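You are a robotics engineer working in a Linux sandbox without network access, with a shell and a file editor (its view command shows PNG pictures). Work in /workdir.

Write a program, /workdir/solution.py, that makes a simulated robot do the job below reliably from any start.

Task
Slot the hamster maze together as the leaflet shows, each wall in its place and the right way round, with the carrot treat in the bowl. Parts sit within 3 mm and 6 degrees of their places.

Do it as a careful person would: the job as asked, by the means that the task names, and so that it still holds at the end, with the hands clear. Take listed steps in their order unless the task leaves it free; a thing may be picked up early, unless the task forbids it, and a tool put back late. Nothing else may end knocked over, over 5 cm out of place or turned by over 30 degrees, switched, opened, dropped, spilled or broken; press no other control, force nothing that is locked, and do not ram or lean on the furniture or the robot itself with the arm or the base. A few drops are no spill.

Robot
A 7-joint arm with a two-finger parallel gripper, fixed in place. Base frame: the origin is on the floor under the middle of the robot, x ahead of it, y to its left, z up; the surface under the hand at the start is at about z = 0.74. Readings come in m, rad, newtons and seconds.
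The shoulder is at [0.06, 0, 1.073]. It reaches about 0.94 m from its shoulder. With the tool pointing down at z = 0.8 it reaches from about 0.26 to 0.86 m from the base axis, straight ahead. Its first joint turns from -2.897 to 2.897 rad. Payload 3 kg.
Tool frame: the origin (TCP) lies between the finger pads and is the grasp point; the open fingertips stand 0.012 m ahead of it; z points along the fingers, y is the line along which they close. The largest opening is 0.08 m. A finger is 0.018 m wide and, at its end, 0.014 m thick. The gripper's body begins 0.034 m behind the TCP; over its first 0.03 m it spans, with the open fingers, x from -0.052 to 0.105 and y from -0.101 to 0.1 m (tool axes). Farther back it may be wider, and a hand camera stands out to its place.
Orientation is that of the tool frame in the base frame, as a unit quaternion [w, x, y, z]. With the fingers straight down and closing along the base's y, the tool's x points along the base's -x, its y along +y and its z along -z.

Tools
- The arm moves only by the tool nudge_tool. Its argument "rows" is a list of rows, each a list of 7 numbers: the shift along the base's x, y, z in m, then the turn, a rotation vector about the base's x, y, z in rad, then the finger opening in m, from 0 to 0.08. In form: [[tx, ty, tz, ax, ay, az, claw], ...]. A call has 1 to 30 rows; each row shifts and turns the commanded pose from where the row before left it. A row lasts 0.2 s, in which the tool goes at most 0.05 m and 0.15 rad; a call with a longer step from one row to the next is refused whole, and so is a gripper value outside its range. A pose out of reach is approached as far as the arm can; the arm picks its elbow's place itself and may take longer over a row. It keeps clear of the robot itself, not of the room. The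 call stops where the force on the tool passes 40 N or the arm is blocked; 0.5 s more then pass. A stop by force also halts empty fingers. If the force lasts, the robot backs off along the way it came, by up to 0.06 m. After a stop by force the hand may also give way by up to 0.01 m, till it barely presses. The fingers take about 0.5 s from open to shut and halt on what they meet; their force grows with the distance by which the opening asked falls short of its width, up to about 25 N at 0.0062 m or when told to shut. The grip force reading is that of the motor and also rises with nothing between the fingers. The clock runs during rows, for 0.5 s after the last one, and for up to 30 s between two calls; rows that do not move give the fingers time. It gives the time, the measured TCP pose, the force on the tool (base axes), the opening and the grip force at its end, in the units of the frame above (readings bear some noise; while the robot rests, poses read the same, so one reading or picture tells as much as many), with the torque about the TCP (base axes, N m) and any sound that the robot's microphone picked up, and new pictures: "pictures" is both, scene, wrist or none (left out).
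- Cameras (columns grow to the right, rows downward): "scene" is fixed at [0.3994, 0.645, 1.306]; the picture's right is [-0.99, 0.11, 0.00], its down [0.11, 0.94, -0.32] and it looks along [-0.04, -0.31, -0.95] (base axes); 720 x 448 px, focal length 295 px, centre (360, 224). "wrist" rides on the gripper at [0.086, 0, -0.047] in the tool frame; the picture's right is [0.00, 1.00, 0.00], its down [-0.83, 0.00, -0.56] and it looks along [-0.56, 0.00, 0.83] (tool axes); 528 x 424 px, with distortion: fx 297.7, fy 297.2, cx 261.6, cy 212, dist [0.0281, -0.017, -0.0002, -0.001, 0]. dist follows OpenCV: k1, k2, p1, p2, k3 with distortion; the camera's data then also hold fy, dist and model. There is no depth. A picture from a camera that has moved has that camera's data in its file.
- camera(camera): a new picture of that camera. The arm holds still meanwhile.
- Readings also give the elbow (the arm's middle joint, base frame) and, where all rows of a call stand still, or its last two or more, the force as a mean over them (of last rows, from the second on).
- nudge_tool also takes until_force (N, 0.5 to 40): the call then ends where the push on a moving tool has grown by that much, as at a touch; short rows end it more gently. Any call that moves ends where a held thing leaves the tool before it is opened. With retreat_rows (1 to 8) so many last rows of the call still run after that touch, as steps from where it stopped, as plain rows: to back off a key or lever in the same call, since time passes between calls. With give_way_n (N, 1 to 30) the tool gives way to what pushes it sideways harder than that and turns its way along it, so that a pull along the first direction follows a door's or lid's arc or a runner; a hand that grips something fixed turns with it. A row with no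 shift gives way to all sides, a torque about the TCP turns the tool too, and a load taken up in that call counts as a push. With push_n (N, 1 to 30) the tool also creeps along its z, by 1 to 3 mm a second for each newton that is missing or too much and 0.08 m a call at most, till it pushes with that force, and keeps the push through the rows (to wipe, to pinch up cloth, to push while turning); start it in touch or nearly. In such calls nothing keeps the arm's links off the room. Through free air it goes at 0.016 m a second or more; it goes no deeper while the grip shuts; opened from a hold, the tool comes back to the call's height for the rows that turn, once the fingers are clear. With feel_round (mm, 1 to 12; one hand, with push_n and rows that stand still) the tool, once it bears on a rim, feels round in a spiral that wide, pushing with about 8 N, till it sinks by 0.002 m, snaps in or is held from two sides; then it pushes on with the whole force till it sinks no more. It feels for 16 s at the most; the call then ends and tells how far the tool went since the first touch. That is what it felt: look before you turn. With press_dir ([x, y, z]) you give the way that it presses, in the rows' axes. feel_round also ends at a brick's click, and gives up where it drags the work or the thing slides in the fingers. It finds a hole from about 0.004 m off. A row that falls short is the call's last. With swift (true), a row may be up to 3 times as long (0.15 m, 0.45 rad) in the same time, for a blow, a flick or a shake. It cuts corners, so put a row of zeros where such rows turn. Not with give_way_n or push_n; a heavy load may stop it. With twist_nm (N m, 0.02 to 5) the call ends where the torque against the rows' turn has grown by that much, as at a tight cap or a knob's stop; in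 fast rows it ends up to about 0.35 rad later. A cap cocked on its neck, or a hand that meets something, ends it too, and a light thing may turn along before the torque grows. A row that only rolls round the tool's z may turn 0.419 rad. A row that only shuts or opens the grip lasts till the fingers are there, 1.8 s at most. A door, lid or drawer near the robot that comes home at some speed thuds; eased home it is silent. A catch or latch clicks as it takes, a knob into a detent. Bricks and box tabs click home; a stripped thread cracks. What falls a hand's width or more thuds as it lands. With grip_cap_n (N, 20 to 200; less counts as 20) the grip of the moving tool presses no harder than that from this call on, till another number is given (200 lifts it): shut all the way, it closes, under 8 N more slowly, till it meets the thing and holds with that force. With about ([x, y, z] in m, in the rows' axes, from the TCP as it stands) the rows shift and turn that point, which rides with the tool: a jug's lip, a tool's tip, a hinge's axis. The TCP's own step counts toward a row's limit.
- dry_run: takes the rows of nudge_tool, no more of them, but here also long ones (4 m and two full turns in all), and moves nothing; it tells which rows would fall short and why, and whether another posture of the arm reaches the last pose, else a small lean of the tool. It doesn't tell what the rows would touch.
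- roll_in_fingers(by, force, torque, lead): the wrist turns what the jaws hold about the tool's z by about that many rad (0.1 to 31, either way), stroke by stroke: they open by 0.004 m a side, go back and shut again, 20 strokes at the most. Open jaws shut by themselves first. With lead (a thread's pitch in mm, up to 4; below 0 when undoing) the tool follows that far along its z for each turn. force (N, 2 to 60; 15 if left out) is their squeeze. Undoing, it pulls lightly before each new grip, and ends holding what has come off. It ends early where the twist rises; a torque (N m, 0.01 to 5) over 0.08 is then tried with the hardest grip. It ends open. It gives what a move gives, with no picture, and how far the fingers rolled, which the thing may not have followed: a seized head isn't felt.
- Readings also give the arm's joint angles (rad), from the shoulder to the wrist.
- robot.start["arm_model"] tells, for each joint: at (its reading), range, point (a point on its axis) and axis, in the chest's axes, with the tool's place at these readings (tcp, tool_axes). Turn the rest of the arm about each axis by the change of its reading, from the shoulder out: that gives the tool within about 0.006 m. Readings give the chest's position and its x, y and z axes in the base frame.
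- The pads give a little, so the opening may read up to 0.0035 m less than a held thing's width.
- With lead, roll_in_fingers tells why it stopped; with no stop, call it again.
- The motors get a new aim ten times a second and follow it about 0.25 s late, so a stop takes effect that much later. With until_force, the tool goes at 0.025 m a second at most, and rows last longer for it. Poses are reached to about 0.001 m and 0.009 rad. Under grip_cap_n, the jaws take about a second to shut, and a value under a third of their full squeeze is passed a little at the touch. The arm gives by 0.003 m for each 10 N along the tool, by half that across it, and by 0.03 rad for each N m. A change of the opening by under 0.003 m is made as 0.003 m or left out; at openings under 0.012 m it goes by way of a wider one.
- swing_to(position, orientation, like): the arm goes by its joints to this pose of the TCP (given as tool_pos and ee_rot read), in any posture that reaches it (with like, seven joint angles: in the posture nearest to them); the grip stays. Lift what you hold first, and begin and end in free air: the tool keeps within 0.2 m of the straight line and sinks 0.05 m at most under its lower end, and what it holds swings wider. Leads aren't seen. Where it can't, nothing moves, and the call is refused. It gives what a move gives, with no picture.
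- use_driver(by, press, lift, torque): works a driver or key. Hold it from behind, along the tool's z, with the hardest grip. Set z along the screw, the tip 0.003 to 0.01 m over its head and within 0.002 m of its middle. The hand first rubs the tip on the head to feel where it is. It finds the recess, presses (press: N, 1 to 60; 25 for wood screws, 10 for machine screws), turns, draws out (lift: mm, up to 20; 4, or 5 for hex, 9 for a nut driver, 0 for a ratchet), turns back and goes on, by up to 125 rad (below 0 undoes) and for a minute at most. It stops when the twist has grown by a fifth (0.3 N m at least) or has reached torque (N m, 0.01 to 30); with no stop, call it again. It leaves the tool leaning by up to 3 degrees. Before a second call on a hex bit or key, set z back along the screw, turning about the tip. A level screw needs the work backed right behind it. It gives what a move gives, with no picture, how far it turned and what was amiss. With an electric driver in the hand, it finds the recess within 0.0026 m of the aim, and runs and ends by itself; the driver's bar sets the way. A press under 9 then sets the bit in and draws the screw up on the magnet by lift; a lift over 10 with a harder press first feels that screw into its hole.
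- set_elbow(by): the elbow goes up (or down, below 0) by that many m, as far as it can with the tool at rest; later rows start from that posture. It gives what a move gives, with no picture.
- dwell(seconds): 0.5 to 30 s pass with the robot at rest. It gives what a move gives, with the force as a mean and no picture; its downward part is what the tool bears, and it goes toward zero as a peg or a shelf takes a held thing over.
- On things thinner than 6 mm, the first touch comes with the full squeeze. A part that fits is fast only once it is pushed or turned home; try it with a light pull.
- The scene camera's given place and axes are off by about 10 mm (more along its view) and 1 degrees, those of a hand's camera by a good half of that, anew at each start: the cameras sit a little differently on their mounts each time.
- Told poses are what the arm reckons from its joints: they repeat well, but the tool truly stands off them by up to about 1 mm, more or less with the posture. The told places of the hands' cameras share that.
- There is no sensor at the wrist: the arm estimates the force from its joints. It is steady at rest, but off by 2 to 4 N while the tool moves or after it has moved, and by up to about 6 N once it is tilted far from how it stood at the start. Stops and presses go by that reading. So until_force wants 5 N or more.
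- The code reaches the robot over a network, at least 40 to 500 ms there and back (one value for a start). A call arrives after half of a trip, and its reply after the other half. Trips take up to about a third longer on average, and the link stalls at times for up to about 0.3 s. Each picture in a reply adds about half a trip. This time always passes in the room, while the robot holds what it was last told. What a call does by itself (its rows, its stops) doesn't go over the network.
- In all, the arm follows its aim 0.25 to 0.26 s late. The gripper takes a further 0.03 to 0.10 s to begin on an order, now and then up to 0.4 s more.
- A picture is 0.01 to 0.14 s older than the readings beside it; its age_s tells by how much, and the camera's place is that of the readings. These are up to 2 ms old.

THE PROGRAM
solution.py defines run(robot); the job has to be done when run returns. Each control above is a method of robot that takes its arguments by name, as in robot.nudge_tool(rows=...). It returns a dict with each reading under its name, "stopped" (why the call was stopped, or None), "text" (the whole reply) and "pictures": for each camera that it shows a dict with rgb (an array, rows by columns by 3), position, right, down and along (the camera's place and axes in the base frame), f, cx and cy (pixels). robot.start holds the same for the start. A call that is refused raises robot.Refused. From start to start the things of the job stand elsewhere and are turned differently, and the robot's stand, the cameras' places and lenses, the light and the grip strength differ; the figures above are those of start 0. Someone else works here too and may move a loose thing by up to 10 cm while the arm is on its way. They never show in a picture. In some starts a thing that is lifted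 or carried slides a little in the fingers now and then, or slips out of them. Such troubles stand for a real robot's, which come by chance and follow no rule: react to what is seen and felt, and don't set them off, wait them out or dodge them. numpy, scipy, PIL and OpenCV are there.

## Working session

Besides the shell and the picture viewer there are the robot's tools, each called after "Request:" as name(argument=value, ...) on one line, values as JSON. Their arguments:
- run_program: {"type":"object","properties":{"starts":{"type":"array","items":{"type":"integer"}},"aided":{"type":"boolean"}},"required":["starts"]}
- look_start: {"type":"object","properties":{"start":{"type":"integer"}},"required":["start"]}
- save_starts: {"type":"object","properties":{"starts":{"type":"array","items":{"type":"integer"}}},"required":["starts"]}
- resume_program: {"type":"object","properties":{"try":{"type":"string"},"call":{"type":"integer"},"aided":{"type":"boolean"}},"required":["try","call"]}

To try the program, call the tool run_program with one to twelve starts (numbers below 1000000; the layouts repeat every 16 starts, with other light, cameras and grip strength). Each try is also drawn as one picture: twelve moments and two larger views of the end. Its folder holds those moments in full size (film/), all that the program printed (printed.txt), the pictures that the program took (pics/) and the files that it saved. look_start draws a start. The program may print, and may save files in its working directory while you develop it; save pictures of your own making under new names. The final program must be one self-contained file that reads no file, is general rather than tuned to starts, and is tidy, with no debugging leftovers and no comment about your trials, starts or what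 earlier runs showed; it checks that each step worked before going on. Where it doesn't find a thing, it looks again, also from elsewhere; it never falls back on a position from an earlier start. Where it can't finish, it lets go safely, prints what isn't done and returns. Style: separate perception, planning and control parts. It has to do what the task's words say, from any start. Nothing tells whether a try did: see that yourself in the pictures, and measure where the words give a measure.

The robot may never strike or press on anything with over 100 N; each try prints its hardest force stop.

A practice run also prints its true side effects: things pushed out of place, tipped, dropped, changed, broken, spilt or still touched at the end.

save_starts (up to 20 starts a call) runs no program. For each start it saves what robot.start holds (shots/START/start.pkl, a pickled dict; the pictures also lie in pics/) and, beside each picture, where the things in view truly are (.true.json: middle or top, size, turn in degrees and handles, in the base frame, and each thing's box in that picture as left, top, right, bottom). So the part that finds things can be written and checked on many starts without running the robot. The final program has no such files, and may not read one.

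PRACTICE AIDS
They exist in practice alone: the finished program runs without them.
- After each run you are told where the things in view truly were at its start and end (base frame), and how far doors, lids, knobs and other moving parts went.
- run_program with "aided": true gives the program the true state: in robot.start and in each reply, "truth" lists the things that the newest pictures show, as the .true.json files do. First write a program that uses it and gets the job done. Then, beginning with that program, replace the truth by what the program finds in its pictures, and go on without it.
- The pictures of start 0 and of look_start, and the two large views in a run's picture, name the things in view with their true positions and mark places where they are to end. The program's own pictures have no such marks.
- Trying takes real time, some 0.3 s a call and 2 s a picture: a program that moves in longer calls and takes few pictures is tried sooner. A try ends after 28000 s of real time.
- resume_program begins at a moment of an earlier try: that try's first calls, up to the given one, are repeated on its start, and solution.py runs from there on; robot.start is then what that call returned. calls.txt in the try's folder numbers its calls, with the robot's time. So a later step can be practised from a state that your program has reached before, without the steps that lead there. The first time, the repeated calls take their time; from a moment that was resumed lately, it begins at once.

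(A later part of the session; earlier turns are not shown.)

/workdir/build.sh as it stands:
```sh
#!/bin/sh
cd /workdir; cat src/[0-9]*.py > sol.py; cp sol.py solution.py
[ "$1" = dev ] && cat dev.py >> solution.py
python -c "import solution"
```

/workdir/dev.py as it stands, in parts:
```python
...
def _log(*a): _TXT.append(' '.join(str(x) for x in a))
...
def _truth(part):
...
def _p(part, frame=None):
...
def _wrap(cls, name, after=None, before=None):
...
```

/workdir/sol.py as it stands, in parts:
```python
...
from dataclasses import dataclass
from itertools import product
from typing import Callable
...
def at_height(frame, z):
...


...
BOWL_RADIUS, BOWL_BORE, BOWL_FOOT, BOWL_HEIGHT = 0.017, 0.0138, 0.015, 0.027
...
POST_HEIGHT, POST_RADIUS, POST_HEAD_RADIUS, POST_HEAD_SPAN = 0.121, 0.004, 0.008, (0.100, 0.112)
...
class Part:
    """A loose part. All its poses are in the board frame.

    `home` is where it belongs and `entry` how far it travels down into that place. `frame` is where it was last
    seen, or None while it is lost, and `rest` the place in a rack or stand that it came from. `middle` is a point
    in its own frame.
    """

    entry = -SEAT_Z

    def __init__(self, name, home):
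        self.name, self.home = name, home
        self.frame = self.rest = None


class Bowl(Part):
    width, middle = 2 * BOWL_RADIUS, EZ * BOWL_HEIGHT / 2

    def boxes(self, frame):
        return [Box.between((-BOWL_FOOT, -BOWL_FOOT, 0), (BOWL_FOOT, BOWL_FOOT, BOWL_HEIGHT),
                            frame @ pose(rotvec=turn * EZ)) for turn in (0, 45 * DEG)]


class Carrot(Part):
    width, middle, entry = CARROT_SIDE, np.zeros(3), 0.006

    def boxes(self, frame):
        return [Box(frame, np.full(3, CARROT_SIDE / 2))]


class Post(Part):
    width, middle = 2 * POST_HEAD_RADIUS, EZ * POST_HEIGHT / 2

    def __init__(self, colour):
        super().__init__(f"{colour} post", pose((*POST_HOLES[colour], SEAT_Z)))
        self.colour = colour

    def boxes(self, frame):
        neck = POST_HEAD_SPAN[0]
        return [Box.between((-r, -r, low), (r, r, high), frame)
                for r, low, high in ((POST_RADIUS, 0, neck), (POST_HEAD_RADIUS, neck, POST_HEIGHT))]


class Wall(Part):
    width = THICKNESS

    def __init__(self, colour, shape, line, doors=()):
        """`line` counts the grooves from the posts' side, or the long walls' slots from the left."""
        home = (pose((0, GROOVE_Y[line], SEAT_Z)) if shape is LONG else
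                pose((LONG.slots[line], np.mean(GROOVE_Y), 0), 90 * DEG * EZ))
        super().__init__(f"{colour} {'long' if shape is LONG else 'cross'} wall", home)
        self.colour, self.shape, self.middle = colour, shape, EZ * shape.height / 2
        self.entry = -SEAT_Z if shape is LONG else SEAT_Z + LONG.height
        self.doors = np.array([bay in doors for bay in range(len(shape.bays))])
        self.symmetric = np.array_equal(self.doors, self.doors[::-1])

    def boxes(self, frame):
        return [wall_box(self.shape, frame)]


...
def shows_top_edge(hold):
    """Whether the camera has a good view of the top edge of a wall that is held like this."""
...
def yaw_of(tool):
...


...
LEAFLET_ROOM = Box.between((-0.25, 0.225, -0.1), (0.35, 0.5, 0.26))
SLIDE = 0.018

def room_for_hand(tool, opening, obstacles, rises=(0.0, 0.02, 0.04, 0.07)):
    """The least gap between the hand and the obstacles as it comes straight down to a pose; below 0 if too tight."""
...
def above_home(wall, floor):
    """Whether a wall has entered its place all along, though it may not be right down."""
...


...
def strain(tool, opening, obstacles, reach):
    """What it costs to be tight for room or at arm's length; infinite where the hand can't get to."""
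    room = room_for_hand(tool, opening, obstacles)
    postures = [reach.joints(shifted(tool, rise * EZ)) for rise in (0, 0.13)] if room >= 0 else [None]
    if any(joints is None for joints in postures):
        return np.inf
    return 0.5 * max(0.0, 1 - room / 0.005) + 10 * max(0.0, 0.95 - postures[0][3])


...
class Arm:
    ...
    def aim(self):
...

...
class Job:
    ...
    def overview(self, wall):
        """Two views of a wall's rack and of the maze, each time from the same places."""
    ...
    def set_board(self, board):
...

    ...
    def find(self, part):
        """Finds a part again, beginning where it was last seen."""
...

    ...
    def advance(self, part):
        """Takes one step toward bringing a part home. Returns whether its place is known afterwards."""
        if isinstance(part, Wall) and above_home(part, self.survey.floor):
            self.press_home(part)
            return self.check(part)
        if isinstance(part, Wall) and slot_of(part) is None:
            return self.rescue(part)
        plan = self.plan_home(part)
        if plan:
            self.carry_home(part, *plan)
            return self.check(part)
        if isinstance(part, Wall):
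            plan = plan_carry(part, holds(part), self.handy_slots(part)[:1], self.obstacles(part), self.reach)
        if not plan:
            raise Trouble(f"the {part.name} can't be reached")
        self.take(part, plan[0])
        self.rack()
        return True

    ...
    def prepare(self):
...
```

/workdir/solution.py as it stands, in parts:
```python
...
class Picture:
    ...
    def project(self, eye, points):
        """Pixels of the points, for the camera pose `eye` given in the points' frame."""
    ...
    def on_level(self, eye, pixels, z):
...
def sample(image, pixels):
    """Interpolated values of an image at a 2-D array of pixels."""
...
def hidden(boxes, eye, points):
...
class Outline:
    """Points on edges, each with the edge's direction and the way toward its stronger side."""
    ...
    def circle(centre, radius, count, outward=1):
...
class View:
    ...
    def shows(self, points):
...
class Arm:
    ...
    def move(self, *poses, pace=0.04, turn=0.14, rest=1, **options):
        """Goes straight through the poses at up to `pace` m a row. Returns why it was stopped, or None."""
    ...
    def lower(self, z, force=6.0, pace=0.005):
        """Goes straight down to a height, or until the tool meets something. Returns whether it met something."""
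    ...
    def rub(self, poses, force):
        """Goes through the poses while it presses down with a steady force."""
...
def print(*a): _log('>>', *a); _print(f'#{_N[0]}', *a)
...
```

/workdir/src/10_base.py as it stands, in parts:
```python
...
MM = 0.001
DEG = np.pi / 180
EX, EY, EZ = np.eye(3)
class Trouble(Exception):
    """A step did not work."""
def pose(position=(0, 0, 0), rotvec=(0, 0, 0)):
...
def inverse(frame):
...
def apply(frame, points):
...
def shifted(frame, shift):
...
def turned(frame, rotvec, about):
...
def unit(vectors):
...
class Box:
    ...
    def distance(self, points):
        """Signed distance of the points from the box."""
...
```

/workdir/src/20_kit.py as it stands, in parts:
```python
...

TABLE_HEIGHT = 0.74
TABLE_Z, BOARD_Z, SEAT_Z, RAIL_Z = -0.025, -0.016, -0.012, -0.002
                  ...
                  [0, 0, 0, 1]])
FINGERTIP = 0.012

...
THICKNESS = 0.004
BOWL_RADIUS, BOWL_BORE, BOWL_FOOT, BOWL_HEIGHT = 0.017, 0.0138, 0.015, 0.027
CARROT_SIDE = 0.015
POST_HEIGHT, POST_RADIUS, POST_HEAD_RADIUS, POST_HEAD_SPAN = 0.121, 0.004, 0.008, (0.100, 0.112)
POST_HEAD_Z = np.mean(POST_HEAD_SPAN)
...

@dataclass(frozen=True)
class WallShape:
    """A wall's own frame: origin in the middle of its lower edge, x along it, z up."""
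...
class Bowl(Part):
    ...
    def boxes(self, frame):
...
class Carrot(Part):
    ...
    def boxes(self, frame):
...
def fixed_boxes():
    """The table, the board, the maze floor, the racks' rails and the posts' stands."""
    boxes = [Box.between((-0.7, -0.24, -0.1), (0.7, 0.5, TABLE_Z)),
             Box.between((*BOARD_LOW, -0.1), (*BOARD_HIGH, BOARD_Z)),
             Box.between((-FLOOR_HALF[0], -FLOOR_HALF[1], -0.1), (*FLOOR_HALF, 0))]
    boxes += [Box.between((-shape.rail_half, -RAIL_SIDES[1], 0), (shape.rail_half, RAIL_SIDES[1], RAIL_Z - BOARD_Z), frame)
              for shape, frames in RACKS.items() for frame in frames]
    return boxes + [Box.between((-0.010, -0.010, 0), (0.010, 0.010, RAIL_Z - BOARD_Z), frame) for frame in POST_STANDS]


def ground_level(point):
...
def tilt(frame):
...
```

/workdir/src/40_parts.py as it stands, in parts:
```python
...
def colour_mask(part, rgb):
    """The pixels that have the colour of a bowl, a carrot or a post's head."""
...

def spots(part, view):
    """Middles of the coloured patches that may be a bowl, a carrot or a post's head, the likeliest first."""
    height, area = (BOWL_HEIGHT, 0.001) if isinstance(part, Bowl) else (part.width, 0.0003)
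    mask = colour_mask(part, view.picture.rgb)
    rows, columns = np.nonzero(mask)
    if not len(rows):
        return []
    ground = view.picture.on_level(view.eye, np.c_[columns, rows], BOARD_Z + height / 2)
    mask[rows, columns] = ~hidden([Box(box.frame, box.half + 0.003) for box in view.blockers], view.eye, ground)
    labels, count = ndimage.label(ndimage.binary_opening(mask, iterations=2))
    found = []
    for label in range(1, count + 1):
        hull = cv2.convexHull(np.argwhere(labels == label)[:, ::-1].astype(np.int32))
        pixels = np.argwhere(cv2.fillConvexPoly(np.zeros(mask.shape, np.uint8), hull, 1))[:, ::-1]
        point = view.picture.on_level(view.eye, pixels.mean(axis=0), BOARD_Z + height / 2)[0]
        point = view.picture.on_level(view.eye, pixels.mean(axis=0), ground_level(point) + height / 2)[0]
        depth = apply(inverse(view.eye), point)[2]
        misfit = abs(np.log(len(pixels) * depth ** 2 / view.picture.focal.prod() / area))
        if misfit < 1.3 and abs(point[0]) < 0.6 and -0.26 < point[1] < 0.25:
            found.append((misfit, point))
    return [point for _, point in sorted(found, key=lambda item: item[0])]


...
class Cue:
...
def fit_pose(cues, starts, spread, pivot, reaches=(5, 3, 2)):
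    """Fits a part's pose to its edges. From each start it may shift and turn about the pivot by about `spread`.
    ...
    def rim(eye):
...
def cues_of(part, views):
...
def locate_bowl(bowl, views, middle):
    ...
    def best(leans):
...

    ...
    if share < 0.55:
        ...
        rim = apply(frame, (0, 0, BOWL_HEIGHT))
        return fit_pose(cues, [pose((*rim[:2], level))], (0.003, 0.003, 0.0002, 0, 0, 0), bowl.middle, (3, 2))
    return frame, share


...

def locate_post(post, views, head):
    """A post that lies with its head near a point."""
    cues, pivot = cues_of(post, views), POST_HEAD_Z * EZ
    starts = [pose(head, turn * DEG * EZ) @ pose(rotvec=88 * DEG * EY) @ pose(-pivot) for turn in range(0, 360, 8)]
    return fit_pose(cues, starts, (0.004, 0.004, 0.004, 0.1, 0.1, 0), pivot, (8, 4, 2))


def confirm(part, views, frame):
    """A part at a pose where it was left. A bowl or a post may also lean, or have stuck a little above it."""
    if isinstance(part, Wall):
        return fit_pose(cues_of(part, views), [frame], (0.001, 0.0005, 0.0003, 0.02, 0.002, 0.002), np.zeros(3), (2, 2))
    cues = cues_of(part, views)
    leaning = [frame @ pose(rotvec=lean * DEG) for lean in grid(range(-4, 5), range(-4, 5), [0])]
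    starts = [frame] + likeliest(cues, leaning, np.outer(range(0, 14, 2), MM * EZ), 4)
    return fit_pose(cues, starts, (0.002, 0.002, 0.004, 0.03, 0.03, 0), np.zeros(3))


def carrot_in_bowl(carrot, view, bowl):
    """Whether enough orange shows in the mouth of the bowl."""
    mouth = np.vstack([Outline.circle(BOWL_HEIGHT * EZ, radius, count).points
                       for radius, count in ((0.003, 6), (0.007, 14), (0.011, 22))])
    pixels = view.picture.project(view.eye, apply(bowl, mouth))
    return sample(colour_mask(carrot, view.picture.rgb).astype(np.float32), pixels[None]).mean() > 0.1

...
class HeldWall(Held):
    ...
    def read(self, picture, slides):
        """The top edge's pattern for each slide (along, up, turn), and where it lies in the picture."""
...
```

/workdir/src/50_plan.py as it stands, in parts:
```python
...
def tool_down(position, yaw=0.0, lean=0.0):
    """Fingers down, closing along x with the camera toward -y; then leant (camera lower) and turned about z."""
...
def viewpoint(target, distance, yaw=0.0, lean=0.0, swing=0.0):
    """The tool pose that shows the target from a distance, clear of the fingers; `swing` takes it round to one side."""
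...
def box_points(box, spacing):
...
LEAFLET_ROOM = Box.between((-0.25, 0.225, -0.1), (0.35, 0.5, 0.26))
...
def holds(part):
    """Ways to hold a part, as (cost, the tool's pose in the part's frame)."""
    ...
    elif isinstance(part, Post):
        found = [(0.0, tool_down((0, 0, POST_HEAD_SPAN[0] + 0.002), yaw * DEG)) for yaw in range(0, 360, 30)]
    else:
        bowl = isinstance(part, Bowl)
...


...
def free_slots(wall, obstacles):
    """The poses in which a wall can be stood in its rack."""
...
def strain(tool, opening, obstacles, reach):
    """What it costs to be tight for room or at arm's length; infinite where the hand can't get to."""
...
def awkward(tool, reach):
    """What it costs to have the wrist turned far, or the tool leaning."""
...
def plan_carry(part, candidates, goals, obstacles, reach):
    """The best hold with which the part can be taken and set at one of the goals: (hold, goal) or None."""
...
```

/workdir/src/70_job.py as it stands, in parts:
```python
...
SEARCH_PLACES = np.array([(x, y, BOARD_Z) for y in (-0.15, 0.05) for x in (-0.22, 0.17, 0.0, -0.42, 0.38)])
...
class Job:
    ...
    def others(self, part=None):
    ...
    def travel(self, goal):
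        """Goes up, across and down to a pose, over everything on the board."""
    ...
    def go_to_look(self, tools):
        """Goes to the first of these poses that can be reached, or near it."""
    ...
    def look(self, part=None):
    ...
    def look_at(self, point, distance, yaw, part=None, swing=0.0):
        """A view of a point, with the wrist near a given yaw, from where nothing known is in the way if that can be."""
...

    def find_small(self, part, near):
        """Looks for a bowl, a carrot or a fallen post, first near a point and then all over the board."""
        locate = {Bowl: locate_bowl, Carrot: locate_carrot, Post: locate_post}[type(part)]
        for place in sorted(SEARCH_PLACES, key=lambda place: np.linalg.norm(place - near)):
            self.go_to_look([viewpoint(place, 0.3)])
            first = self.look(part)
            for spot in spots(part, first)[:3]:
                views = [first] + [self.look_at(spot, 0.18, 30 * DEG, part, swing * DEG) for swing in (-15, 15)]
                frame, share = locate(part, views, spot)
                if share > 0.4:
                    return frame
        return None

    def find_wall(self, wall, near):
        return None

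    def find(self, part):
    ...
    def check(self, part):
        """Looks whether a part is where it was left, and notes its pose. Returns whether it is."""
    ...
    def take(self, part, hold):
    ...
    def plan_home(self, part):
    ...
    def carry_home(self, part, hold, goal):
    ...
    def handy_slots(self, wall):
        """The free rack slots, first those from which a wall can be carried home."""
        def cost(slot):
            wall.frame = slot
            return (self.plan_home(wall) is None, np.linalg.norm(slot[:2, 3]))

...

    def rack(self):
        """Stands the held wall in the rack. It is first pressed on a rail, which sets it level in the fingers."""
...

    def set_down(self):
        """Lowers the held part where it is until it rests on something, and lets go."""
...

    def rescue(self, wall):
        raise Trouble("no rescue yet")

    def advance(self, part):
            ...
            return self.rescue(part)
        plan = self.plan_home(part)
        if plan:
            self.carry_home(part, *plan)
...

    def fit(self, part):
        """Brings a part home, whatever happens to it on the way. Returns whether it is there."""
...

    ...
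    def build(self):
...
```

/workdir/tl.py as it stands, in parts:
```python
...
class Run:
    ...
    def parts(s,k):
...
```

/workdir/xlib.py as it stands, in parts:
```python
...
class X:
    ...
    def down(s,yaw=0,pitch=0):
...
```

View /workdir/v/a.png

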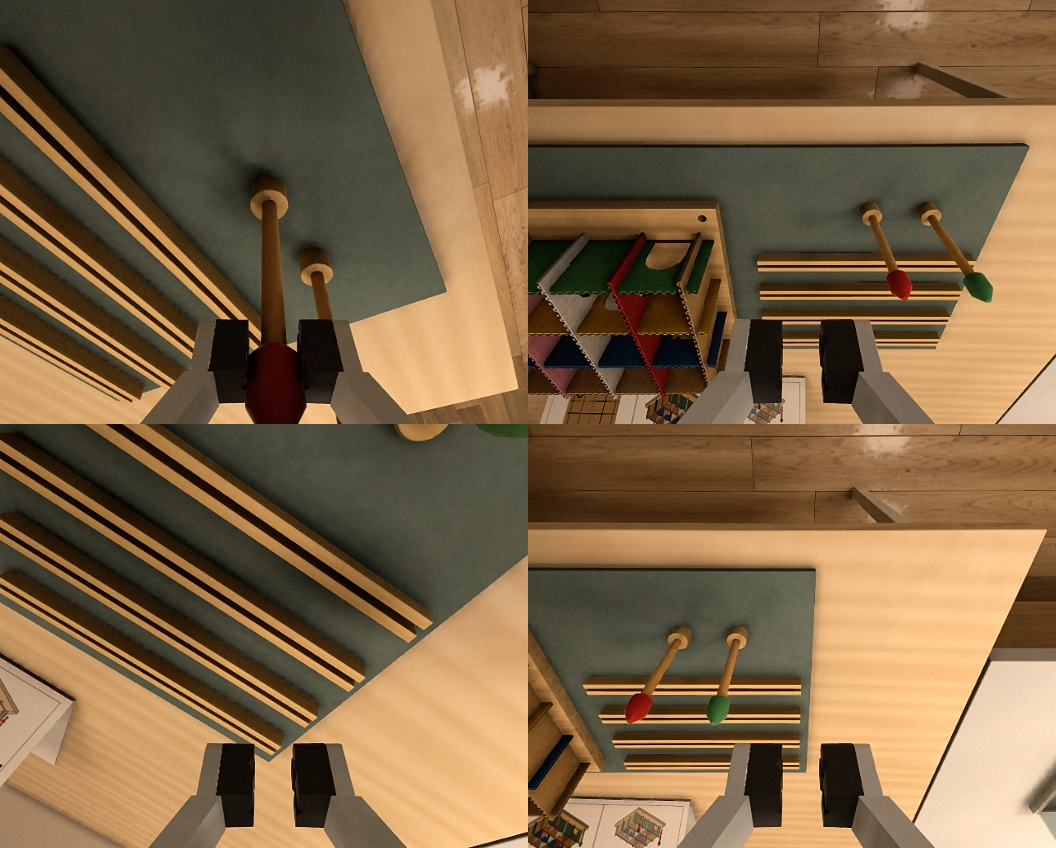

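```bash
cd /workdir && cp -r src old/src_ctx5 && python - <<'E'
import re
def sub(path, old, new):
    s=open(path).read(); assert s.count(old)==1, (path, old[:60], s.count(old)); open(path,'w').write(s.replace(old,new))
def between(path, start, end, new):
    s=open(path).read(); i=s.index(start); j=s.index(end,i); open(path,'w').write(s[:i]+new+s[j:])
P='src/40_parts.py'
between(P,'def spots(part, view):','@dataclass\nclass Cue','''def patches(mask):
    """The middle and the area, in pixels, of each patch of a mask."""
    labels, count = ndimage.label(ndimage.binary_opening(mask, iterations=2))
    for label in range(1, count + 1):
        hull = cv2.convexHull(np.argwhere(labels == label)[:, ::-1].astype(np.int32))
        pixels = np.argwhere(cv2.fillConvexPoly(np.zeros(mask.shape, np.uint8), hull, 1))[:, ::-1]
        yield pixels.mean(axis=0), len(pixels)


def by_size(view, candidates, area):
    """Of the candidates (point, pixels), the points on the table that look about as large as `area`, best first."""
    misfits = [abs(np.log(pixels * apply(inverse(view.eye), point)[2] ** 2 / view.picture.focal.prod() / area))
               for point, pixels in candidates]
    return [candidates[k][0] for k in np.argsort(misfits)
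            if misfits[k] < 1.3 and abs(candidates[k][0][0]) < 0.6 and -0.26 < candidates[k][0][1] < 0.25]


def ground_spots(part, view):
    """Middles of the coloured patches that may be the bowl or the carrot."""
    height, area = (BOWL_HEIGHT, 0.001) if isinstance(part, Bowl) else (CARROT_SIDE, 0.0003)
    mask = colour_mask(part, view.picture.rgb)
    if not mask.any():
        return []
    ground = view.picture.on_level(view.eye, np.argwhere(mask)[:, ::-1], BOARD_Z + height / 2)
    mask[mask] = ~hidden([Box(box.frame, box.half + 0.003) for box in view.blockers], view.eye, ground)
    candidates = []
    for middle, pixels in patches(mask):
        point = view.picture.on_level(view.eye, middle, BOARD_Z + height / 2)[0]
        candidates.append((view.picture.on_level(view.eye, middle, ground_level(point) + height / 2)[0], pixels))
    return by_size(view, candidates, area)


def head_spots(post, view, other):
    """Points in the open at which both views show a patch of the colour of a post's head."""
    mask = colour_mask(post, other.picture.rgb).astype(np.float32)
    compact = cv2.GaussianBlur(mask, (0, 0), 4) - cv2.GaussianBlur(mask, (0, 0), 14)
    candidates = []
    for middle, pixels in patches(colour_mask(post, view.picture.rgb)):
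        line = np.linspace(*(view.picture.on_level(view.eye, middle, z)[0] for z in (TABLE_Z, 0.13)), 150)
        votes = sample(compact, other.picture.project(other.eye, line)[None])[0] * other.shows(line) * view.shows(line)
        point = line[np.argmax(votes)]
        if votes.max() > 0.25 and min(box.distance(point) for box in view.blockers) > 0.003:
            candidates.append((point, pixels))
    return by_size(view, candidates, 0.00025)


''')
between(P,'def locate_post(','def confirm(','''def locate_post(post, views, head):
    """A post whose head is near a point. It may stand, lean or lie; its shaft shows as a bar that leads off the head."""
    ways = np.vstack([Outline.circle(np.sin(rise) * EZ, np.cos(rise), int(180 * np.cos(rise)) + 1).points
                      for rise in np.arange(-90, 21, 2) * DEG])
    ways = ways[head[2] + POST_HEAD_Z * ways[:, 2] > TABLE_Z - 0.008]
    shafts = head + ways[:, None] * np.linspace(0.018, 0.098, 12)[:, None]
    scores = np.zeros(len(ways))
    for view in views:
        image = cv2.GaussianBlur(np.log(view.picture.rgb + 10), (0, 0), 1.5)
        aside = 1.8 * POST_RADIUS * unit(np.cross(ways[:, None], shafts - view.eye[:3, 3]))
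        left, middle, right = (sample(image, view.picture.project(view.eye, shafts + k * aside)) for k in (-1, 0, 1))
        contrast = np.minimum(np.linalg.norm(middle - left, axis=2), np.linalg.norm(middle - right, axis=2))
        scores += np.sum(np.where(view.shows(shafts), np.tanh(contrast / 0.3), 0.3), axis=1)
    starts, pivot = [], POST_HEAD_Z * EZ
    for _ in range(8):
        way = ways[np.argmax(scores)]
        scores[ways @ way > np.cos(5 * DEG)] = 0
        starts.append(axis_frame(head, -way) @ pose(-pivot))
    frame, share = fit_pose(cues_of(post, views), starts, (0.004, 0.004, 0.004, 0.1, 0.1, 0), pivot, (8, 4, 2))
    return axis_frame(frame[:3, 3], frame[:3, 2]), share


''')
sub(P,'''        return fit_pose(cues, [pose((*rim[:2], level))], (0.003, 0.003, 0.0002, 0, 0, 0), bowl.middle, (3, 2))
    return frame, share
''','''        return fit_pose(cues, [pose((*rim[:2], level))], (0.003, 0.003, 0.0002, 0, 0, 0), bowl.middle, (3, 2))
    return axis_frame(frame[:3, 3], frame[:3, 2]), share
''')
sub('src/10_base.py','''@dataclass
class Box:''','''def axis_frame(origin, axis):
    """A frame with its z along the axis and its x level."""
    level = unit(np.cross(EZ, axis) + 1e-6 * EX)
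    frame = pose(origin)
    frame[:3, :3] = np.array([level, np.cross(axis, level), axis]).T
    return frame


@dataclass
class Box:''')
L='src/50_plan.py'
sub(L,'''        found = [(0.0, tool_down((0, 0, POST_HEAD_SPAN[0] + 0.002), yaw * DEG)) for yaw in range(0, 360, 30)]
''','''        for yaw, lean, back in product(range(0, 360, 30), np.array([0, 20, -20, 45, -45, 55, -55, 65, -65]), (0, 8.5, 10)):
            if lean or not back:
                grip = (0, -np.sign(lean) * back * MM, POST_HEAD_Z - 0.004 * (abs(lean) < 30))
                found.append((abs(lean) / 60 + back / 10, pose(rotvec=yaw * DEG * EZ) @ tool_down(grip, 0, lean * DEG)))
''')
s=open(L).read()
s=s.rstrip('\n')+'''


def plan_tipping(bowl, obstacles, reach):
    """A hold and a goal that turn a bowl which is not upright far enough for it to fall onto its next side."""
    candidates = [(back / 10, shifted(tool_down(bowl.middle, yaw, lean * DEG), back * MM * bowl.frame[2, :3]))
                  for yaw, lean, back in product((0, np.pi), range(-180, 180, 5), (3, 8))]
    middle = apply(bowl.frame, bowl.middle)
    goal = shifted(turned(bowl.frame, -60 * DEG * bowl.frame[:3, 0], middle), 0.006 * EZ)
    return plan_carry(bowl, candidates, [goal], obstacles, reach)


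def drag_shifts(part, obstacles):
    """The straight ways along which a part can slide, those that end most in the open first."""
    body = np.vstack([box_points(box, 0.01) for box in part.boxes(part.frame)])
    standing = [box for box in obstacles if box_points(box, np.inf)[:, 2].max() > body[:, 2].min() + 0.003]
    middle, found = apply(part.frame, part.middle), []

    def room(points):
        return min(box.distance(points).min() for box in standing + [LEAFLET_ROOM])

    for way in Outline.circle(np.zeros(3), 1, 24).points:
        for length in np.arange(1, 16) * 0.01:
            shift = length * way
            if room(body + shift) < min(room(body), 0.003) - MM or ground_level(middle + shift + 0.02 * way) != ground_level(middle):
                break
            if length > 0.015 and middle[1] + shift[1] > TABLE_EDGE_Y + 0.03:
                found.append((0.3 * length - min(room(body + shift), 0.07), shift))
    return [shift for _, shift in sorted(found, key=lambda item: item[0])]


def plan_drag(point, shift, obstacles, reach):
    """A pose of the wide open tool with one fingertip at a point, from which it can go on by `shift`; or None."""
    tools = [tool_down(point, yaw * DEG, lean * DEG) @ pose((0, side * (WIDE_OPEN / 2 + 0.007), -FINGERTIP))
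             for yaw, lean, side in product(range(0, 360, 10), (0, 10, -10, 20, -20), (-1, 1))]
    for tool in sorted(tools, key=lambda tool: awkward(tool, reach)):
        if all(strain(shifted(tool, share * shift), WIDE_OPEN, obstacles, reach) < np.inf for share in (0, 1, 0.5, 0.25, 0.75)):
            return tool
    return None


'''
open(L,'w').write(s)
K='src/20_kit.py'
sub(K,'FINGERTIP = 0.012','FINGERTIP, WIDE_OPEN = 0.012, 0.079')
sub(K,'TABLE_HEIGHT = 0.74','TABLE_HEIGHT, TABLE_EDGE_Y = 0.74, -0.24')
sub(K,'Box.between((-0.7, -0.24, -0.1)','Box.between((-0.7, TABLE_EDGE_Y, -0.1)')
J='src/70_job.py'
between(J,'    def find_small(','    def find_wall(','''    def find_small(self, part, near):
        """Looks for the bowl, the carrot or a post, first near a point and then all over the board."""
        locate = {Bowl: locate_bowl, Carrot: locate_carrot, Post: locate_post}[type(part)]
        for place in sorted(SEARCH_PLACES, key=lambda place: np.linalg.norm(place - near)):
            views = []
            for swing in (-12, 12) if isinstance(part, Post) else (0,):
                self.go_to_look([viewpoint(place, 0.3 + 0.04 * isinstance(part, Post), swing=swing * DEG)])
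                views.append(self.look(part))
            for spot in (head_spots(part, *views) if isinstance(part, Post) else ground_spots(part, *views))[:3]:
                close = [self.look_at(spot, 0.18, 30 * DEG, part, swing * DEG) for swing in (-15, 15)]
                frame, share = locate(part, views + close, spot)
                if share > 0.4:
                    return frame
        return None

''')
sub(J,'''    def rescue(self, wall):
        raise Trouble("no rescue yet")
''','''    def planned_at(self, part, frame, plan):
        """The plan that there would be for a part if it were at another pose."""
        frame, part.frame = part.frame, frame
        result = plan(part)
        part.frame = frame
        return result

    def drag(self, part, plan):
        """Slides a part with one fingertip, on it or in it, to a place for which there is a plan."""
        arm, obstacles = self.arm, self.obstacles(part)
        depth = {Bowl: BOWL_HEIGHT / 2 - 0.008, Carrot: CARROT_SIDE / 2, Wall: THICKNESS / 2, Post: POST_RADIUS}[type(part)]
        point = apply(part.frame, part.middle) + depth * EZ
        for shift in drag_shifts(part, obstacles)[:40]:
            tool = self.planned_at(part, shifted(part.frame, shift), plan) and plan_drag(point, shift, obstacles, self.reach)
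            if tool is not None:
                break
        else:
            raise Trouble(f"the {part.name} can't be reached")
        arm.opening, self.latest = WIDE_OPEN, {}
        self.travel(shifted(tool, 0.025 * EZ))
        if arm.lower(tool[2, 3] - 0.004 * (not isinstance(part, Bowl)), 5.0):
            arm.rub([shifted(arm.aim, share * shift) for share in np.linspace(0.05, 1, 20)], 5.0)
        else:
            arm.move(shifted(arm.aim, shift), pace=0.005, until_force=12)
        part.frame = shifted(part.frame, (arm.tool[:3, 3] - tool[:3, 3]) * (1, 1, 0))
        arm.move(shifted(arm.aim, 0.03 * EZ), pace=0.01, rest=0)

    def plan_tipping(self, bowl):
        return plan_tipping(bowl, self.obstacles(bowl), self.reach)

    def tip(self, bowl, hold, goal):
        self.take(bowl, hold)
        self.travel(shifted(goal @ hold, 0.015 * EZ))
        self.set_down()

    def rescue(self, wall):
        raise Trouble("no rescue yet")
''')
between(J,'        plan = self.plan_home(part)\n        if plan:','    def fit(','''        if isinstance(part, Bowl) and tilt(part.frame) > 50 * DEG:
            plan = self.plan_tipping(part)
            self.tip(part, *plan) if plan else self.drag(part, self.plan_tipping)
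            return False
        plan = self.plan_home(part)
        if plan:
            self.carry_home(part, *plan)
            return self.check(part)
        if not isinstance(part, Wall):
            self.drag(part, self.plan_home)
            return False
        plan = plan_carry(part, holds(part), self.handy_slots(part)[:1], self.obstacles(part), self.reach)
        if not plan:
            raise Trouble(f"the {part.name} can't be reached")
        self.take(part, plan[0])
        self.rack()
        return True

''')
between(J,'        def cost(slot):\n            wall.frame = slot','    def rack(','''        return sorted(free_slots(wall, self.others(wall)),
                      key=lambda slot: (self.planned_at(wall, slot, self.plan_home) is None, np.linalg.norm(slot[:2, 3])))

''')
E
cat > mkres.py <<'E'
"""mkres.py TRY CALL [extra.py]: dev build that resumes from a logged state."""
import sys,pickle,base64,glob,os
os.system('./build.sh dev')
d=glob.glob(f'runs/{sys.argv[1]}')[0]; call=int(sys.argv[2]); L=pickle.load(open(d+'/log.pkl','rb'))
st=L['state'][call]
import numpy as np
blob=base64.b64encode(pickle.dumps(dict(call=call,survey={**L['survey'],'floor':np.eye(4) if st.get('floor') is None else st['floor']},frames=st['frames'],start=L['start']))).decode()
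s=open('solution.py').read()+f"\n_RESUME = {blob!r}\n"
for f in sys.argv[3:]: s+=open(f).read()
open('solution.py','w').write(s); print(os.path.basename(d),[int(x[2]) for x in st['frames']])
E
./build.sh dev; grep -n "^== " runs/013_start28/log.txt runs/013_start31/log.txt runs/013_start13/log.txt | cut -c1-80 | tr '\n' ';'; sed -n 268,272p runs/013_start28/calls.txt | cut -c1-150
```

```text
runs/013_start28/log.txt:21:== bowl (call 16);runs/013_start28/log.txt:50:== carrot (call 43);runs/013_start28/log.txt:73:== blue long wall (call 67);runs/013_start28/log.txt:103:== brown long wall (call 92);runs/013_start28/log.txt:130:== green long wall (call 113);runs/013_start28/log.txt:153:== yellow long wall (call 131);runs/013_start28/log.txt:179:== white cross wall (call 151);runs/013_start28/log.txt:209:== red cross wall (call 176);runs/013_start28/log.txt:237:== brown cross wall (call 198);runs/013_start28/log.txt:264:== brown cross wall (call 219);runs/013_start28/log.txt:291:== pink cross wall (call 240);runs/013_start28/log.txt:318:== red post (call 261);runs/013_start31/log.txt:21:== bowl (call 16);runs/013_start13/log.txt:22:== bowl (call 17);runs/013_start13/log.txt:51:== carrot (call 44);runs/013_start13/log.txt:77:== blue long wall (call 72);runs/013_start13/log.txt:106:== brown long wall (call 96);runs/013_start13/log.txt:133:== green long wall (call 117);runs/013_start13/log.txt:159:== yellow long wall (call 137);runs/013_start13/log.txt:185:== white cross wall (call 157);runs/013_start13/log.txt:211:== red cross wall (call 179);runs/013_start13/log.txt:238:== brown cross wall (call 200);runs/013_start13/log.txt:265:== brown cross wall (call 221);runs/013_start13/log.txt:292:== pink cross wall (call 242);runs/013_start13/log.txt:319:== red post (call 263);runs/013_start13/log.txt:402:==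 green post (call 335);268 426.5 s camera
269 427.8 s nudge_tool
270 429.1 s nudge_tool
271 430.1 s nudge_tool
272 431.1 s nudge_tool
```

```bash
cd /workdir && cat > dev_drop.py <<'E'

def _drop_build(self):
    self.prepare()
    part = next(p for p in self.parts if p not in self.done)
    if part.frame is None: self.find(part)
    for k, (x, y, z, rx, ry, rz) in enumerate(DROPS):
        frame = pose((x * MM, y * MM, z * MM), rz * DEG * EZ) @ pose(rotvec=np.array([rx, ry, 0]) * DEG)
        if isinstance(part, Wall): self.before = self.overview(part)
        c = [(cost, hold) for cost, hold in holds(part) if not isinstance(part, Wall) or shows_top_edge(hold)]
        goals = [frame @ pose(rotvec=t * DEG * EZ) for t in ((0,) if isinstance(part, Wall) else range(0, 360, 30))]
        plan = plan_carry(part, c, goals, self.obstacles(part), self.reach)
        if not plan: print('no plan for drop', k); continue
        try:
            self.take(part, plan[0]); self.travel(plan[1] @ inverse(self.held.in_hand))
            self.arm.opening = self.arm.gap + .02
            self.arm.move(rest=3)
        except Trouble as t: print('drop:', t)
        self.held = None; part.frame = frame
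        self.arm.move(at_height(self.arm.aim, max(self.arm.aim[2, 3], .17)))
        print(f'DROP {k} call {_N[0]} pic {len(_LOG)}')
        try: self.find(part)
        except Trouble as t: print(t); break
        print('found', _p(part), _truth(part))
        ok = self.fit(part)
        print('fit', ok, _truth(part))
        if not ok: break
Job.build = _drop_build
E
cat > d1.py <<'E'
DROPS = [(-230, -109, 20, 2, 3, 0), (-60, -109, 40, 4, 2, 0), (30, -50, 80, -3, 3, 0), (-180, -100, 40, -4, -4, 0)]
E
cat > t_x.py <<'E'
from tl import *
L=pickle.load(open('runs/013_start31/log.pkl','rb')); R=Run('013_start31')
class Rb: start={**pickle.load(open('shots/15/start.pkl','rb')),**L['start']}
J=Job(Rb); J.survey=R.sv; J.set_board(R.sv.board)
for p,(f,r,d) in zip(J.parts,L['state'][max(L['state'])]['frames']): p.frame=f
b=J.parts[0]; print(b.frame[:3,3])
t=time.time(); S=drag_shifts(b,J.obstacles(b)); print(len(S),time.time()-t,np.array(S[:5])*1000)
for s in S[:3]:
    t=time.time(); p=J.planned_at(b,shifted(b.frame,s),J.plan_home); t1=time.time(); T=plan_drag(apply(b.frame,b.middle)+.0055*EZ,s,J.obstacles(b),J.reach); print(p is not None,t1-t,time.time()-t1,T is not None and (T[:3,3]*1000,yaw_of(T)/DEG,np.arccos(-T[2,2])/DEG))
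b.frame=axis_frame((-.05,-.2,TABLE_Z+.017),EX)@pose(-b.middle); t=time.time(); p=J.plan_tipping(b); print(time.time()-t,p and ((b.frame@p[0]),p[1]@p[0]))
P=J.parts[-2]
for yaw in range(0,360,45):
    P.frame=axis_frame((-.25,-.17,BOARD_Z+.004),pose(rotvec=yaw*DEG*EZ)[:3,:3]@unit(np.array([1,0,.04])))@pose(-P.middle*(1,1,1)); P.frame[2,3]=BOARD_Z+.004
    t=time.time(); p=J.plan_home(P); print(yaw,round(time.time()-t,1),p and (p[0][:3,3]*1000,np.arccos(-(P.frame@p[0])[2,2])/DEG,np.arccos(-(p[1]@p[0])[2,2])/DEG,yaw_of(p[1]@p[0])/DEG))
E
python t_x.py
```

```text
[-0.26 -0.09 -0.02]
77 0.18444180488586426 [[ 40.   -69.28   0.  ]
 [ 42.43 -42.43   0.  ]
 [ 35.   -60.62   0.  ]
 [ 35.36 -35.36   0.  ]
 [ 49.5  -49.5    0.  ]]
True 1.8686246871948242 4.33383321762085 False
True 0.8493540287017822 4.396826982498169 False
True 1.0760393142700195 4.383291006088257 False
0.3329124450683594 (array([[ 0.97, -0.  , -0.26, -0.05],
       [ 0.  , -1.  ,  0.  , -0.2 ],
       [-0.26,  0.  , -0.97, -0.  ],
       [ 0.  ,  0.  ,  0.  ,  1.  ]]), array([[ 0.71, -0.  ,  0.71, -0.06],
       [ 0.  , -1.  , -0.  , -0.2 ],
       [ 0.71, -0.  , -0.71,  0.  ],
       [ 0.  ,  0.  ,  0.  ,  1.  ]]))
0 0.3 (array([  0. ,   8.5, 106. ]), np.float64(42.709389957391366), np.float64(45.0), np.float64(29.999999999999996))
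45 0.4 None
90 0.5 None
135 0.4 None
180 0.5 None
225 0.2 (array([  0. ,   8.5, 106. ]), np.float64(22.70938995739516), np.float64(65.0), np.float64(29.999999999999996))
270 0.5 (array([  0.,   0., 106.]), np.float64(42.70938995736148), np.float64(45.0), np.float64(29.999999999999996))
315 0.2 (array([  0. ,   8.5, 106. ]), np.float64(22.709389957395192), np.float64(65.0), np.float64(29.999999999999996))
```

```bash
cd /workdir && cat > ed.py <<'E'
def sub(path, old, new):
    s=open(path).read(); assert s.count(old)==1, (path, old[:60], s.count(old)); open(path,'w').write(s.replace(old,new))
def between(path, start, end, new):
    s=open(path).read(); i=s.index(start); j=s.index(end,i) if end else len(s); open(path,'w').write(s[:i]+new+s[j:])
B,K,S,P,L,A,J=('src/'+n+'.py' for n in '10_base 20_kit 30_see 40_parts 50_plan 60_arm 70_job'.split())
E
python - <<'E'
from ed import *
between(L,'def plan_drag(',None,'''def plan_drags(part, obstacles, reach):
    """Ways to slide a part with one fingertip of the wide open tool, on it or in it: (the tool's pose, the shift)."""
    def feasible(tool):
        return strain(tool, WIDE_OPEN, obstacles, reach) < np.inf

    point = apply(part.frame, part.middle) + part.touch_height * EZ
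    tools = [tool_down(point, yaw * DEG, lean * DEG) @ pose((0, side * (WIDE_OPEN / 2 + 0.007), -FINGERTIP))
             for yaw, lean, side in product(range(0, 360, 10), (0, 10, -10, 20, -20), (-1, 1))]
    tools = list(islice(filter(feasible, sorted(tools, key=lambda tool: awkward(tool, reach))), 12))
    for shift in drag_shifts(part, obstacles)[:60]:
        for tool in tools:
            if all(feasible(shifted(tool, share * shift)) for share in (1, 0.5, 0.25, 0.75)):
                yield tool, shift
                break


def resting_places(post, obstacles):
    """Free places on the board where a post can be laid down."""
    places = [axis_frame((x, y, BOARD_Z + 0.006), unit(way + 0.04 * EZ)) @ pose(-post.middle)
              for x, y in ((-0.215, -0.115), (0.215, -0.135), (0.3, -0.135)) for way in Outline.circle(0 * EZ, 1, 12).points]
    axis = np.linspace(0, POST_HEIGHT, 12)[:, None] * EZ
    return [place for place in places if all(ground_level(point) == BOARD_Z for point in apply(place, axis))
            and all(box.distance(apply(place, axis) + 0.008 * EZ).min() > 0.01 for box in obstacles)]


''')
sub(L,'np.array([0, 20, -20, 45, -45, 55, -55, 65, -65])','np.array([0, 20, -20, 45, -45, 55, -55, 65, -65, 88, -88])')
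sub(B,'import product','import islice, product')
sub(K,'''    in its own frame.
''','''    in its own frame, and `touch_height` how far above that a fingertip goes to slide the part.
''')
sub(K,'width, middle = 2 * BOWL_RADIUS, EZ * BOWL_HEIGHT / 2','width, middle, touch_height = 2 * BOWL_RADIUS, EZ * BOWL_HEIGHT / 2, 0.007')
sub(K,'width, middle, entry = CARROT_SIDE, np.zeros(3), 0.006','width, middle, touch_height, entry = CARROT_SIDE, np.zeros(3), CARROT_SIDE / 2, 0.006')
sub(K,'width, middle = 2 * POST_HEAD_RADIUS, EZ * POST_HEIGHT / 2','width, middle, touch_height = 2 * POST_HEAD_RADIUS, EZ * POST_HEIGHT / 2, POST_RADIUS')
sub(K,'    width = THICKNESS\n','    width, touch_height = THICKNESS, THICKNESS / 2\n')
between(J,'    def drag(','        arm.opening, self.latest = WIDE_OPEN','''    def drag(self, part, plan):
        """Slides a part with one fingertip to a place for which there is a plan."""
        arm = self.arm
        for tool, shift in plan_drags(part, self.obstacles(part), self.reach):
            if self.planned_at(part, shifted(part.frame, shift), plan):
                break
        else:
            raise Trouble(f"the {part.name} can't be reached")
''')
sub(J,'''    def tip(self, bowl, hold, goal):
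        self.take(bowl, hold)
''','''    def plan_laying(self, post):
        """A hold and a goal that lay a post down where it can be taken to its hole."""
        obstacles = self.obstacles(post)
        places = [place for place in resting_places(post, obstacles) if self.planned_at(post, place, self.plan_home)]
        return plan_carry(post, holds(post), places, obstacles, self.reach)

    def put(self, part, hold, goal):
        self.take(part, hold)
''')
between(J,'        if isinstance(part, Bowl) and tilt(part.frame) > 50','    def fit(','''        if isinstance(part, Bowl) and tilt(part.frame) > 50 * DEG:
            return self.rearrange(part, self.plan_tipping)
        plan = self.plan_home(part)
        if plan:
            self.carry_home(part, *plan)
            return self.check(part)
        if isinstance(part, Post):
            return self.rearrange(part, self.plan_laying)
        if not isinstance(part, Wall):
            self.drag(part, self.plan_home)
            return False
        plan = plan_carry(part, holds(part), self.handy_slots(part)[:1], self.obstacles(part), self.reach)
        if not plan:
            raise Trouble(f"the {part.name} can't be reached")
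        self.take(part, plan[0])
        self.rack()
        return True

''')
between(J,'    def put(self','    def rescue(','''    def rearrange(self, part, plan):
        """Puts a part down anew as planned, or first slides it to where that can be done."""
        planned = plan(part)
        if planned:
            hold, goal = planned
            self.take(part, hold)
            self.travel(shifted(goal @ hold, 0.015 * EZ))
            self.set_down()
        else:
            self.drag(part, plan)
        return False

''')
E
./build.sh dev; cat > t_x.py <<'E'
from tl import *
L=pickle.load(open('runs/013_start31/log.pkl','rb')); R=Run('013_start31')
class Rb: start={**pickle.load(open('shots/15/start.pkl','rb')),**L['start']}
J=Job(Rb); J.survey=R.sv; J.set_board(R.sv.board)
for p,(f,r,d) in zip(J.parts,L['state'][max(L['state'])]['frames']): p.frame=f
b=J.parts[0]; t=time.time()
for T,s in islice(plan_drags(b,J.obstacles(b),J.reach),3): print(round(time.time()-t,1),s*1000,T[:3,3]*1000,yaw_of(T)/DEG,np.arccos(-T[2,2])/DEG)
print(time.time()-t)
for p in J.parts[:-2]: p.frame=p.home
P=J.parts[-2]
for yaw in range(0,360,45):
    P.frame=axis_frame((-.2,-.19,TABLE_Z+.006),pose(rotvec=yaw*DEG*EZ)[:3,:3]@unit(np.array([1,0,.04])))@pose(-P.middle)
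    if yaw in (45,90,135): P.frame[2,3]+=.009
    t=time.time(); p=J.plan_home(P); q=p or J.plan_laying(P); print(yaw,round(time.time()-t,1),p is not None, q and (q[0][:3,3]*1000,round(np.arccos(-(P.frame@q[0])[2,2])/DEG),round(np.arccos(-(q[1]@q[0])[2,2])/DEG),round(yaw_of(q[1]@q[0])/DEG)))
E
python t_x.py
```

```text
5.0 [19.32 -5.18  0.  ] [-214.39 -101.29   16.4 ] 160.0 0.0
5.1 [28.98 -7.76  0.  ] [-214.39 -101.29   16.4 ] 160.0 0.0
5.2 [ 38.64 -10.35   0.  ] [-214.39 -101.29   16.4 ] 160.0 0.0
5.168060779571533
0 14.2 False None
45 14.6 False (array([  0.,  10., 106.]), 0, 0, 60)
90 0.9 True (array([  0.,  10., 106.]), 0, 88, -105)
135 0.2 True (array([  0. ,   8.5, 106. ]), 23, 65, 30)
180 14.3 False None
225 0.3 True (array([  0.,  10., 106.]), 43, 45, 30)
270 1.0 True (array([  0.,  10., 106.]), 0, 88, -105)
315 0.7 True (array([  0.,  10., 106.]), 43, 45, 30)
```

```bash
cd /workdir && python - <<'E'
from ed import *
between(J,'    def plan_tipping(self','    def rearrange(','')
sub(J,'''            return self.rearrange(part, self.plan_tipping)
''','''            return self.rearrange(part, lambda bowl: plan_tipping(bowl, obstacles, self.reach))
''')
sub(J,'''            return self.rearrange(part, self.plan_laying)
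''','''            places = [place for place in resting_places(part, obstacles) if self.planned_at(part, place, self.plan_home)]
            return self.rearrange(part, lambda post: plan_carry(post, holds(post), places, obstacles, self.reach))
''')
sub(J,'''        if isinstance(part, Wall) and above_home(part, self.survey.floor):
            self.press_home''','''        obstacles = self.obstacles(part)
        if isinstance(part, Wall) and above_home(part, self.survey.floor):
            self.press_home''')
sub(J,'self.handy_slots(part)[:1], self.obstacles(part), self.reach)','self.handy_slots(part)[:1], obstacles, self.reach)')
sub(L,'''    room = room_for_hand(tool, opening, obstacles)
''','''    room = room_for_hand(tool, opening, obstacles) if -tool[2, 2] > np.cos(STEEPEST_LEAN) else -1
''')
sub(L,'SLIDE = 0.018','SLIDE, STEEPEST_LEAN = 0.018, 68 * DEG')
sub(L,'point = apply(part.frame, part.middle) + part.touch_height * EZ','point = part.touch_point()')
sub(K,'''    in its own frame, and `touch_height` how far above that a fingertip goes to slide the part.
''','''    in its own frame.
''')
sub(K,'width, middle, touch_height = 2 * BOWL_RADIUS, EZ * BOWL_HEIGHT / 2, 0.007','''width, middle = 2 * BOWL_RADIUS, EZ * BOWL_HEIGHT / 2

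    def touch_point(self):
        return apply(self.frame, self.middle) + EZ * (0.007 if tilt(self.frame) < 50 * DEG else BOWL_RADIUS)''')
sub(K,'width, middle, touch_height, entry = CARROT_SIDE, np.zeros(3), CARROT_SIDE / 2, 0.006','width, middle, entry = CARROT_SIDE, np.zeros(3), 0.006')
sub(K,'width, middle, touch_height = 2 * POST_HEAD_RADIUS, EZ * POST_HEIGHT / 2, POST_RADIUS','width, middle = 2 * POST_HEAD_RADIUS, EZ * POST_HEIGHT / 2')
sub(K,'    width, touch_height = THICKNESS, THICKNESS / 2\n','    width = THICKNESS\n')
sub(K,'''        self.frame = self.rest = None
''','''        self.frame = self.rest = None

    def touch_point(self):
        """Where a fingertip goes to slide the part."""
        return apply(self.frame, self.middle) + EZ * self.width / 2
''')
sub(K,'''        self.colour = colour

''','''        self.colour = colour

    def touch_point(self):
        return apply(self.frame, POST_HEAD_Z * EZ) + EZ * POST_HEAD_RADIUS

''')
sub(J,'''        if arm.lower(tool[2, 3] - 0.004 * (not isinstance(part, Bowl)), 5.0):''','''        inside = isinstance(part, Bowl) and tilt(part.frame) < 50 * DEG
        if arm.lower(tool[2, 3] - 0.006 * (not inside), 5.0):''')
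E
cat > d_one.py <<'E'

def _few(self):
    self.prepare()
    for part in [p for p in self.parts if p not in self.done][:COUNT]:
        ok = self.fit(part); print('fit', part.name, ok, _truth(part))
        if not ok: break
        self.done.append(part)
Job.build = _few
E
echo "COUNT = 1" > d1.py
cat >> dev.py <<'E'
_wrap(Job, 'drag', lambda self, r, part, plan: _log(' dragged', _p(part)), before=lambda self, part, plan: _log(' drag', _p(part)))
E
python mkres.py 013_start31 16 d_one.py d1.py
```

```text
013_start31 [0, 0, 0, 0, 0, 0, 0, 0, 0, 0, 0, 0, 0]
```

Request:
resume_program(try="013_start31", call=16, aided=true)

```text
start 31: the program ran to its end; ended at 389 s after 126 calls; force stops 0; side effects: none; picture: runs/014_start31/film.png
truly, at the start (base frame, m): green long wall middle [0.317, 0.566, 0.79], turned -45.0 degrees; yellow long wall middle [0.388, 0.637, 0.79], turned -45.0 degrees; blue long wall middle [0.282, 0.531, 0.79], turned -45.0 degrees; brown long wall middle [0.353, 0.602, 0.79], turned -45.0 degrees; brown cross wall middle [0.698, 0.193, 0.784], turned -45.0 degrees; red cross wall middle [0.762, 0.129, 0.784], turned -45.0 degrees; white cross wall middle [0.666, 0.225, 0.784], turned -45.0 degrees; pink cross wall middle [0.73, 0.161, 0.784], turned -45.0 degrees; brown cross wall middle [0.793, 0.098, 0.784], turned -45.0 degrees; green marker post middle [0.192, 0.522, 0.809], turned -45.0 degrees; red marker post middle [0.235, 0.479, 0.809], turned -45.0 degrees; treat bowl middle [0.214, 0.422, 0.762], turned -106.0 degrees; carrot treat middle [0.504, 0.159, 0.756], turned -145.0 degrees; hamster maze work board middle [0.5, 0.349, 0.752], turned -45.0 degrees; maze floor middle [0.524, 0.344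, 0.757], turned -45.0 degrees
truly, at the end (base frame, m): green long wall middle [0.317, 0.566, 0.79], turned -45.0 degrees; yellow long wall middle [0.388, 0.637, 0.79], turned -45.0 degrees; blue long wall middle [0.282, 0.531, 0.79], turned -45.0 degrees; brown long wall middle [0.353, 0.602, 0.79], turned -45.0 degrees; brown cross wall middle [0.698, 0.193, 0.784], turned -45.0 degrees; red cross wall middle [0.762, 0.129, 0.784], turned -45.0 degrees; white cross wall middle [0.666, 0.225, 0.784], turned -45.0 degrees; pink cross wall middle [0.73, 0.161, 0.784], turned -45.0 degrees; brown cross wall middle [0.793, 0.098, 0.784], turned -45.0 degrees; green marker post middle [0.192, 0.522, 0.809], turned -45.0 degrees; red marker post middle [0.235, 0.479, 0.809], turned -45.0 degrees; treat bowl middle [0.284, 0.465, 0.762], turned -118.0 degrees; carrot treat middle [0.504, 0.159, 0.756], turned -145.0 degrees; hamster maze work board middle [0.5, 0.349, 0.752], turned -45.0 degrees; maze floor middle [0.524, 0.344, 0.757], turned -45.0 degrees
#24 bowl: the bowl is no longer where it was
#91 bowl: the bowl can't be reached
#99 bowl: the bowl can't be reached
#122 bowl: the bowl can't be reached
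#131 bowl: the bowl can't be reached
#140 bowl: the bowl can't be reached
#142 fit bowl False TRUE c[-254.3  -84.    -4.8] yaw -73 tilt 0 z[-16.  11.]
#142 Not done: the bowl is not in its place.
#142 Not done: the carrot is not in its place.
#142 Not done: the blue long wall is not in its place.
#142 Not done: the brown long wall is not in its place.
#142 Not done: the green long wall is not in its place.
#142 Not done: the yellow long wall is not in its place.
#142 Not done: the white cross wall is not in its place.
#142 Not done: the red cross wall is not in its place.
#142 Not done: the brown cross wall is not in its place.
#142 Not done: the brown cross wall is not in its place.
#142 Not done: the pink cross wall is not in its place.
#142 Not done: the red post is not in its place.
#142 Not done: the green post is not in its place.
calls [126] pics 37 real 306
```

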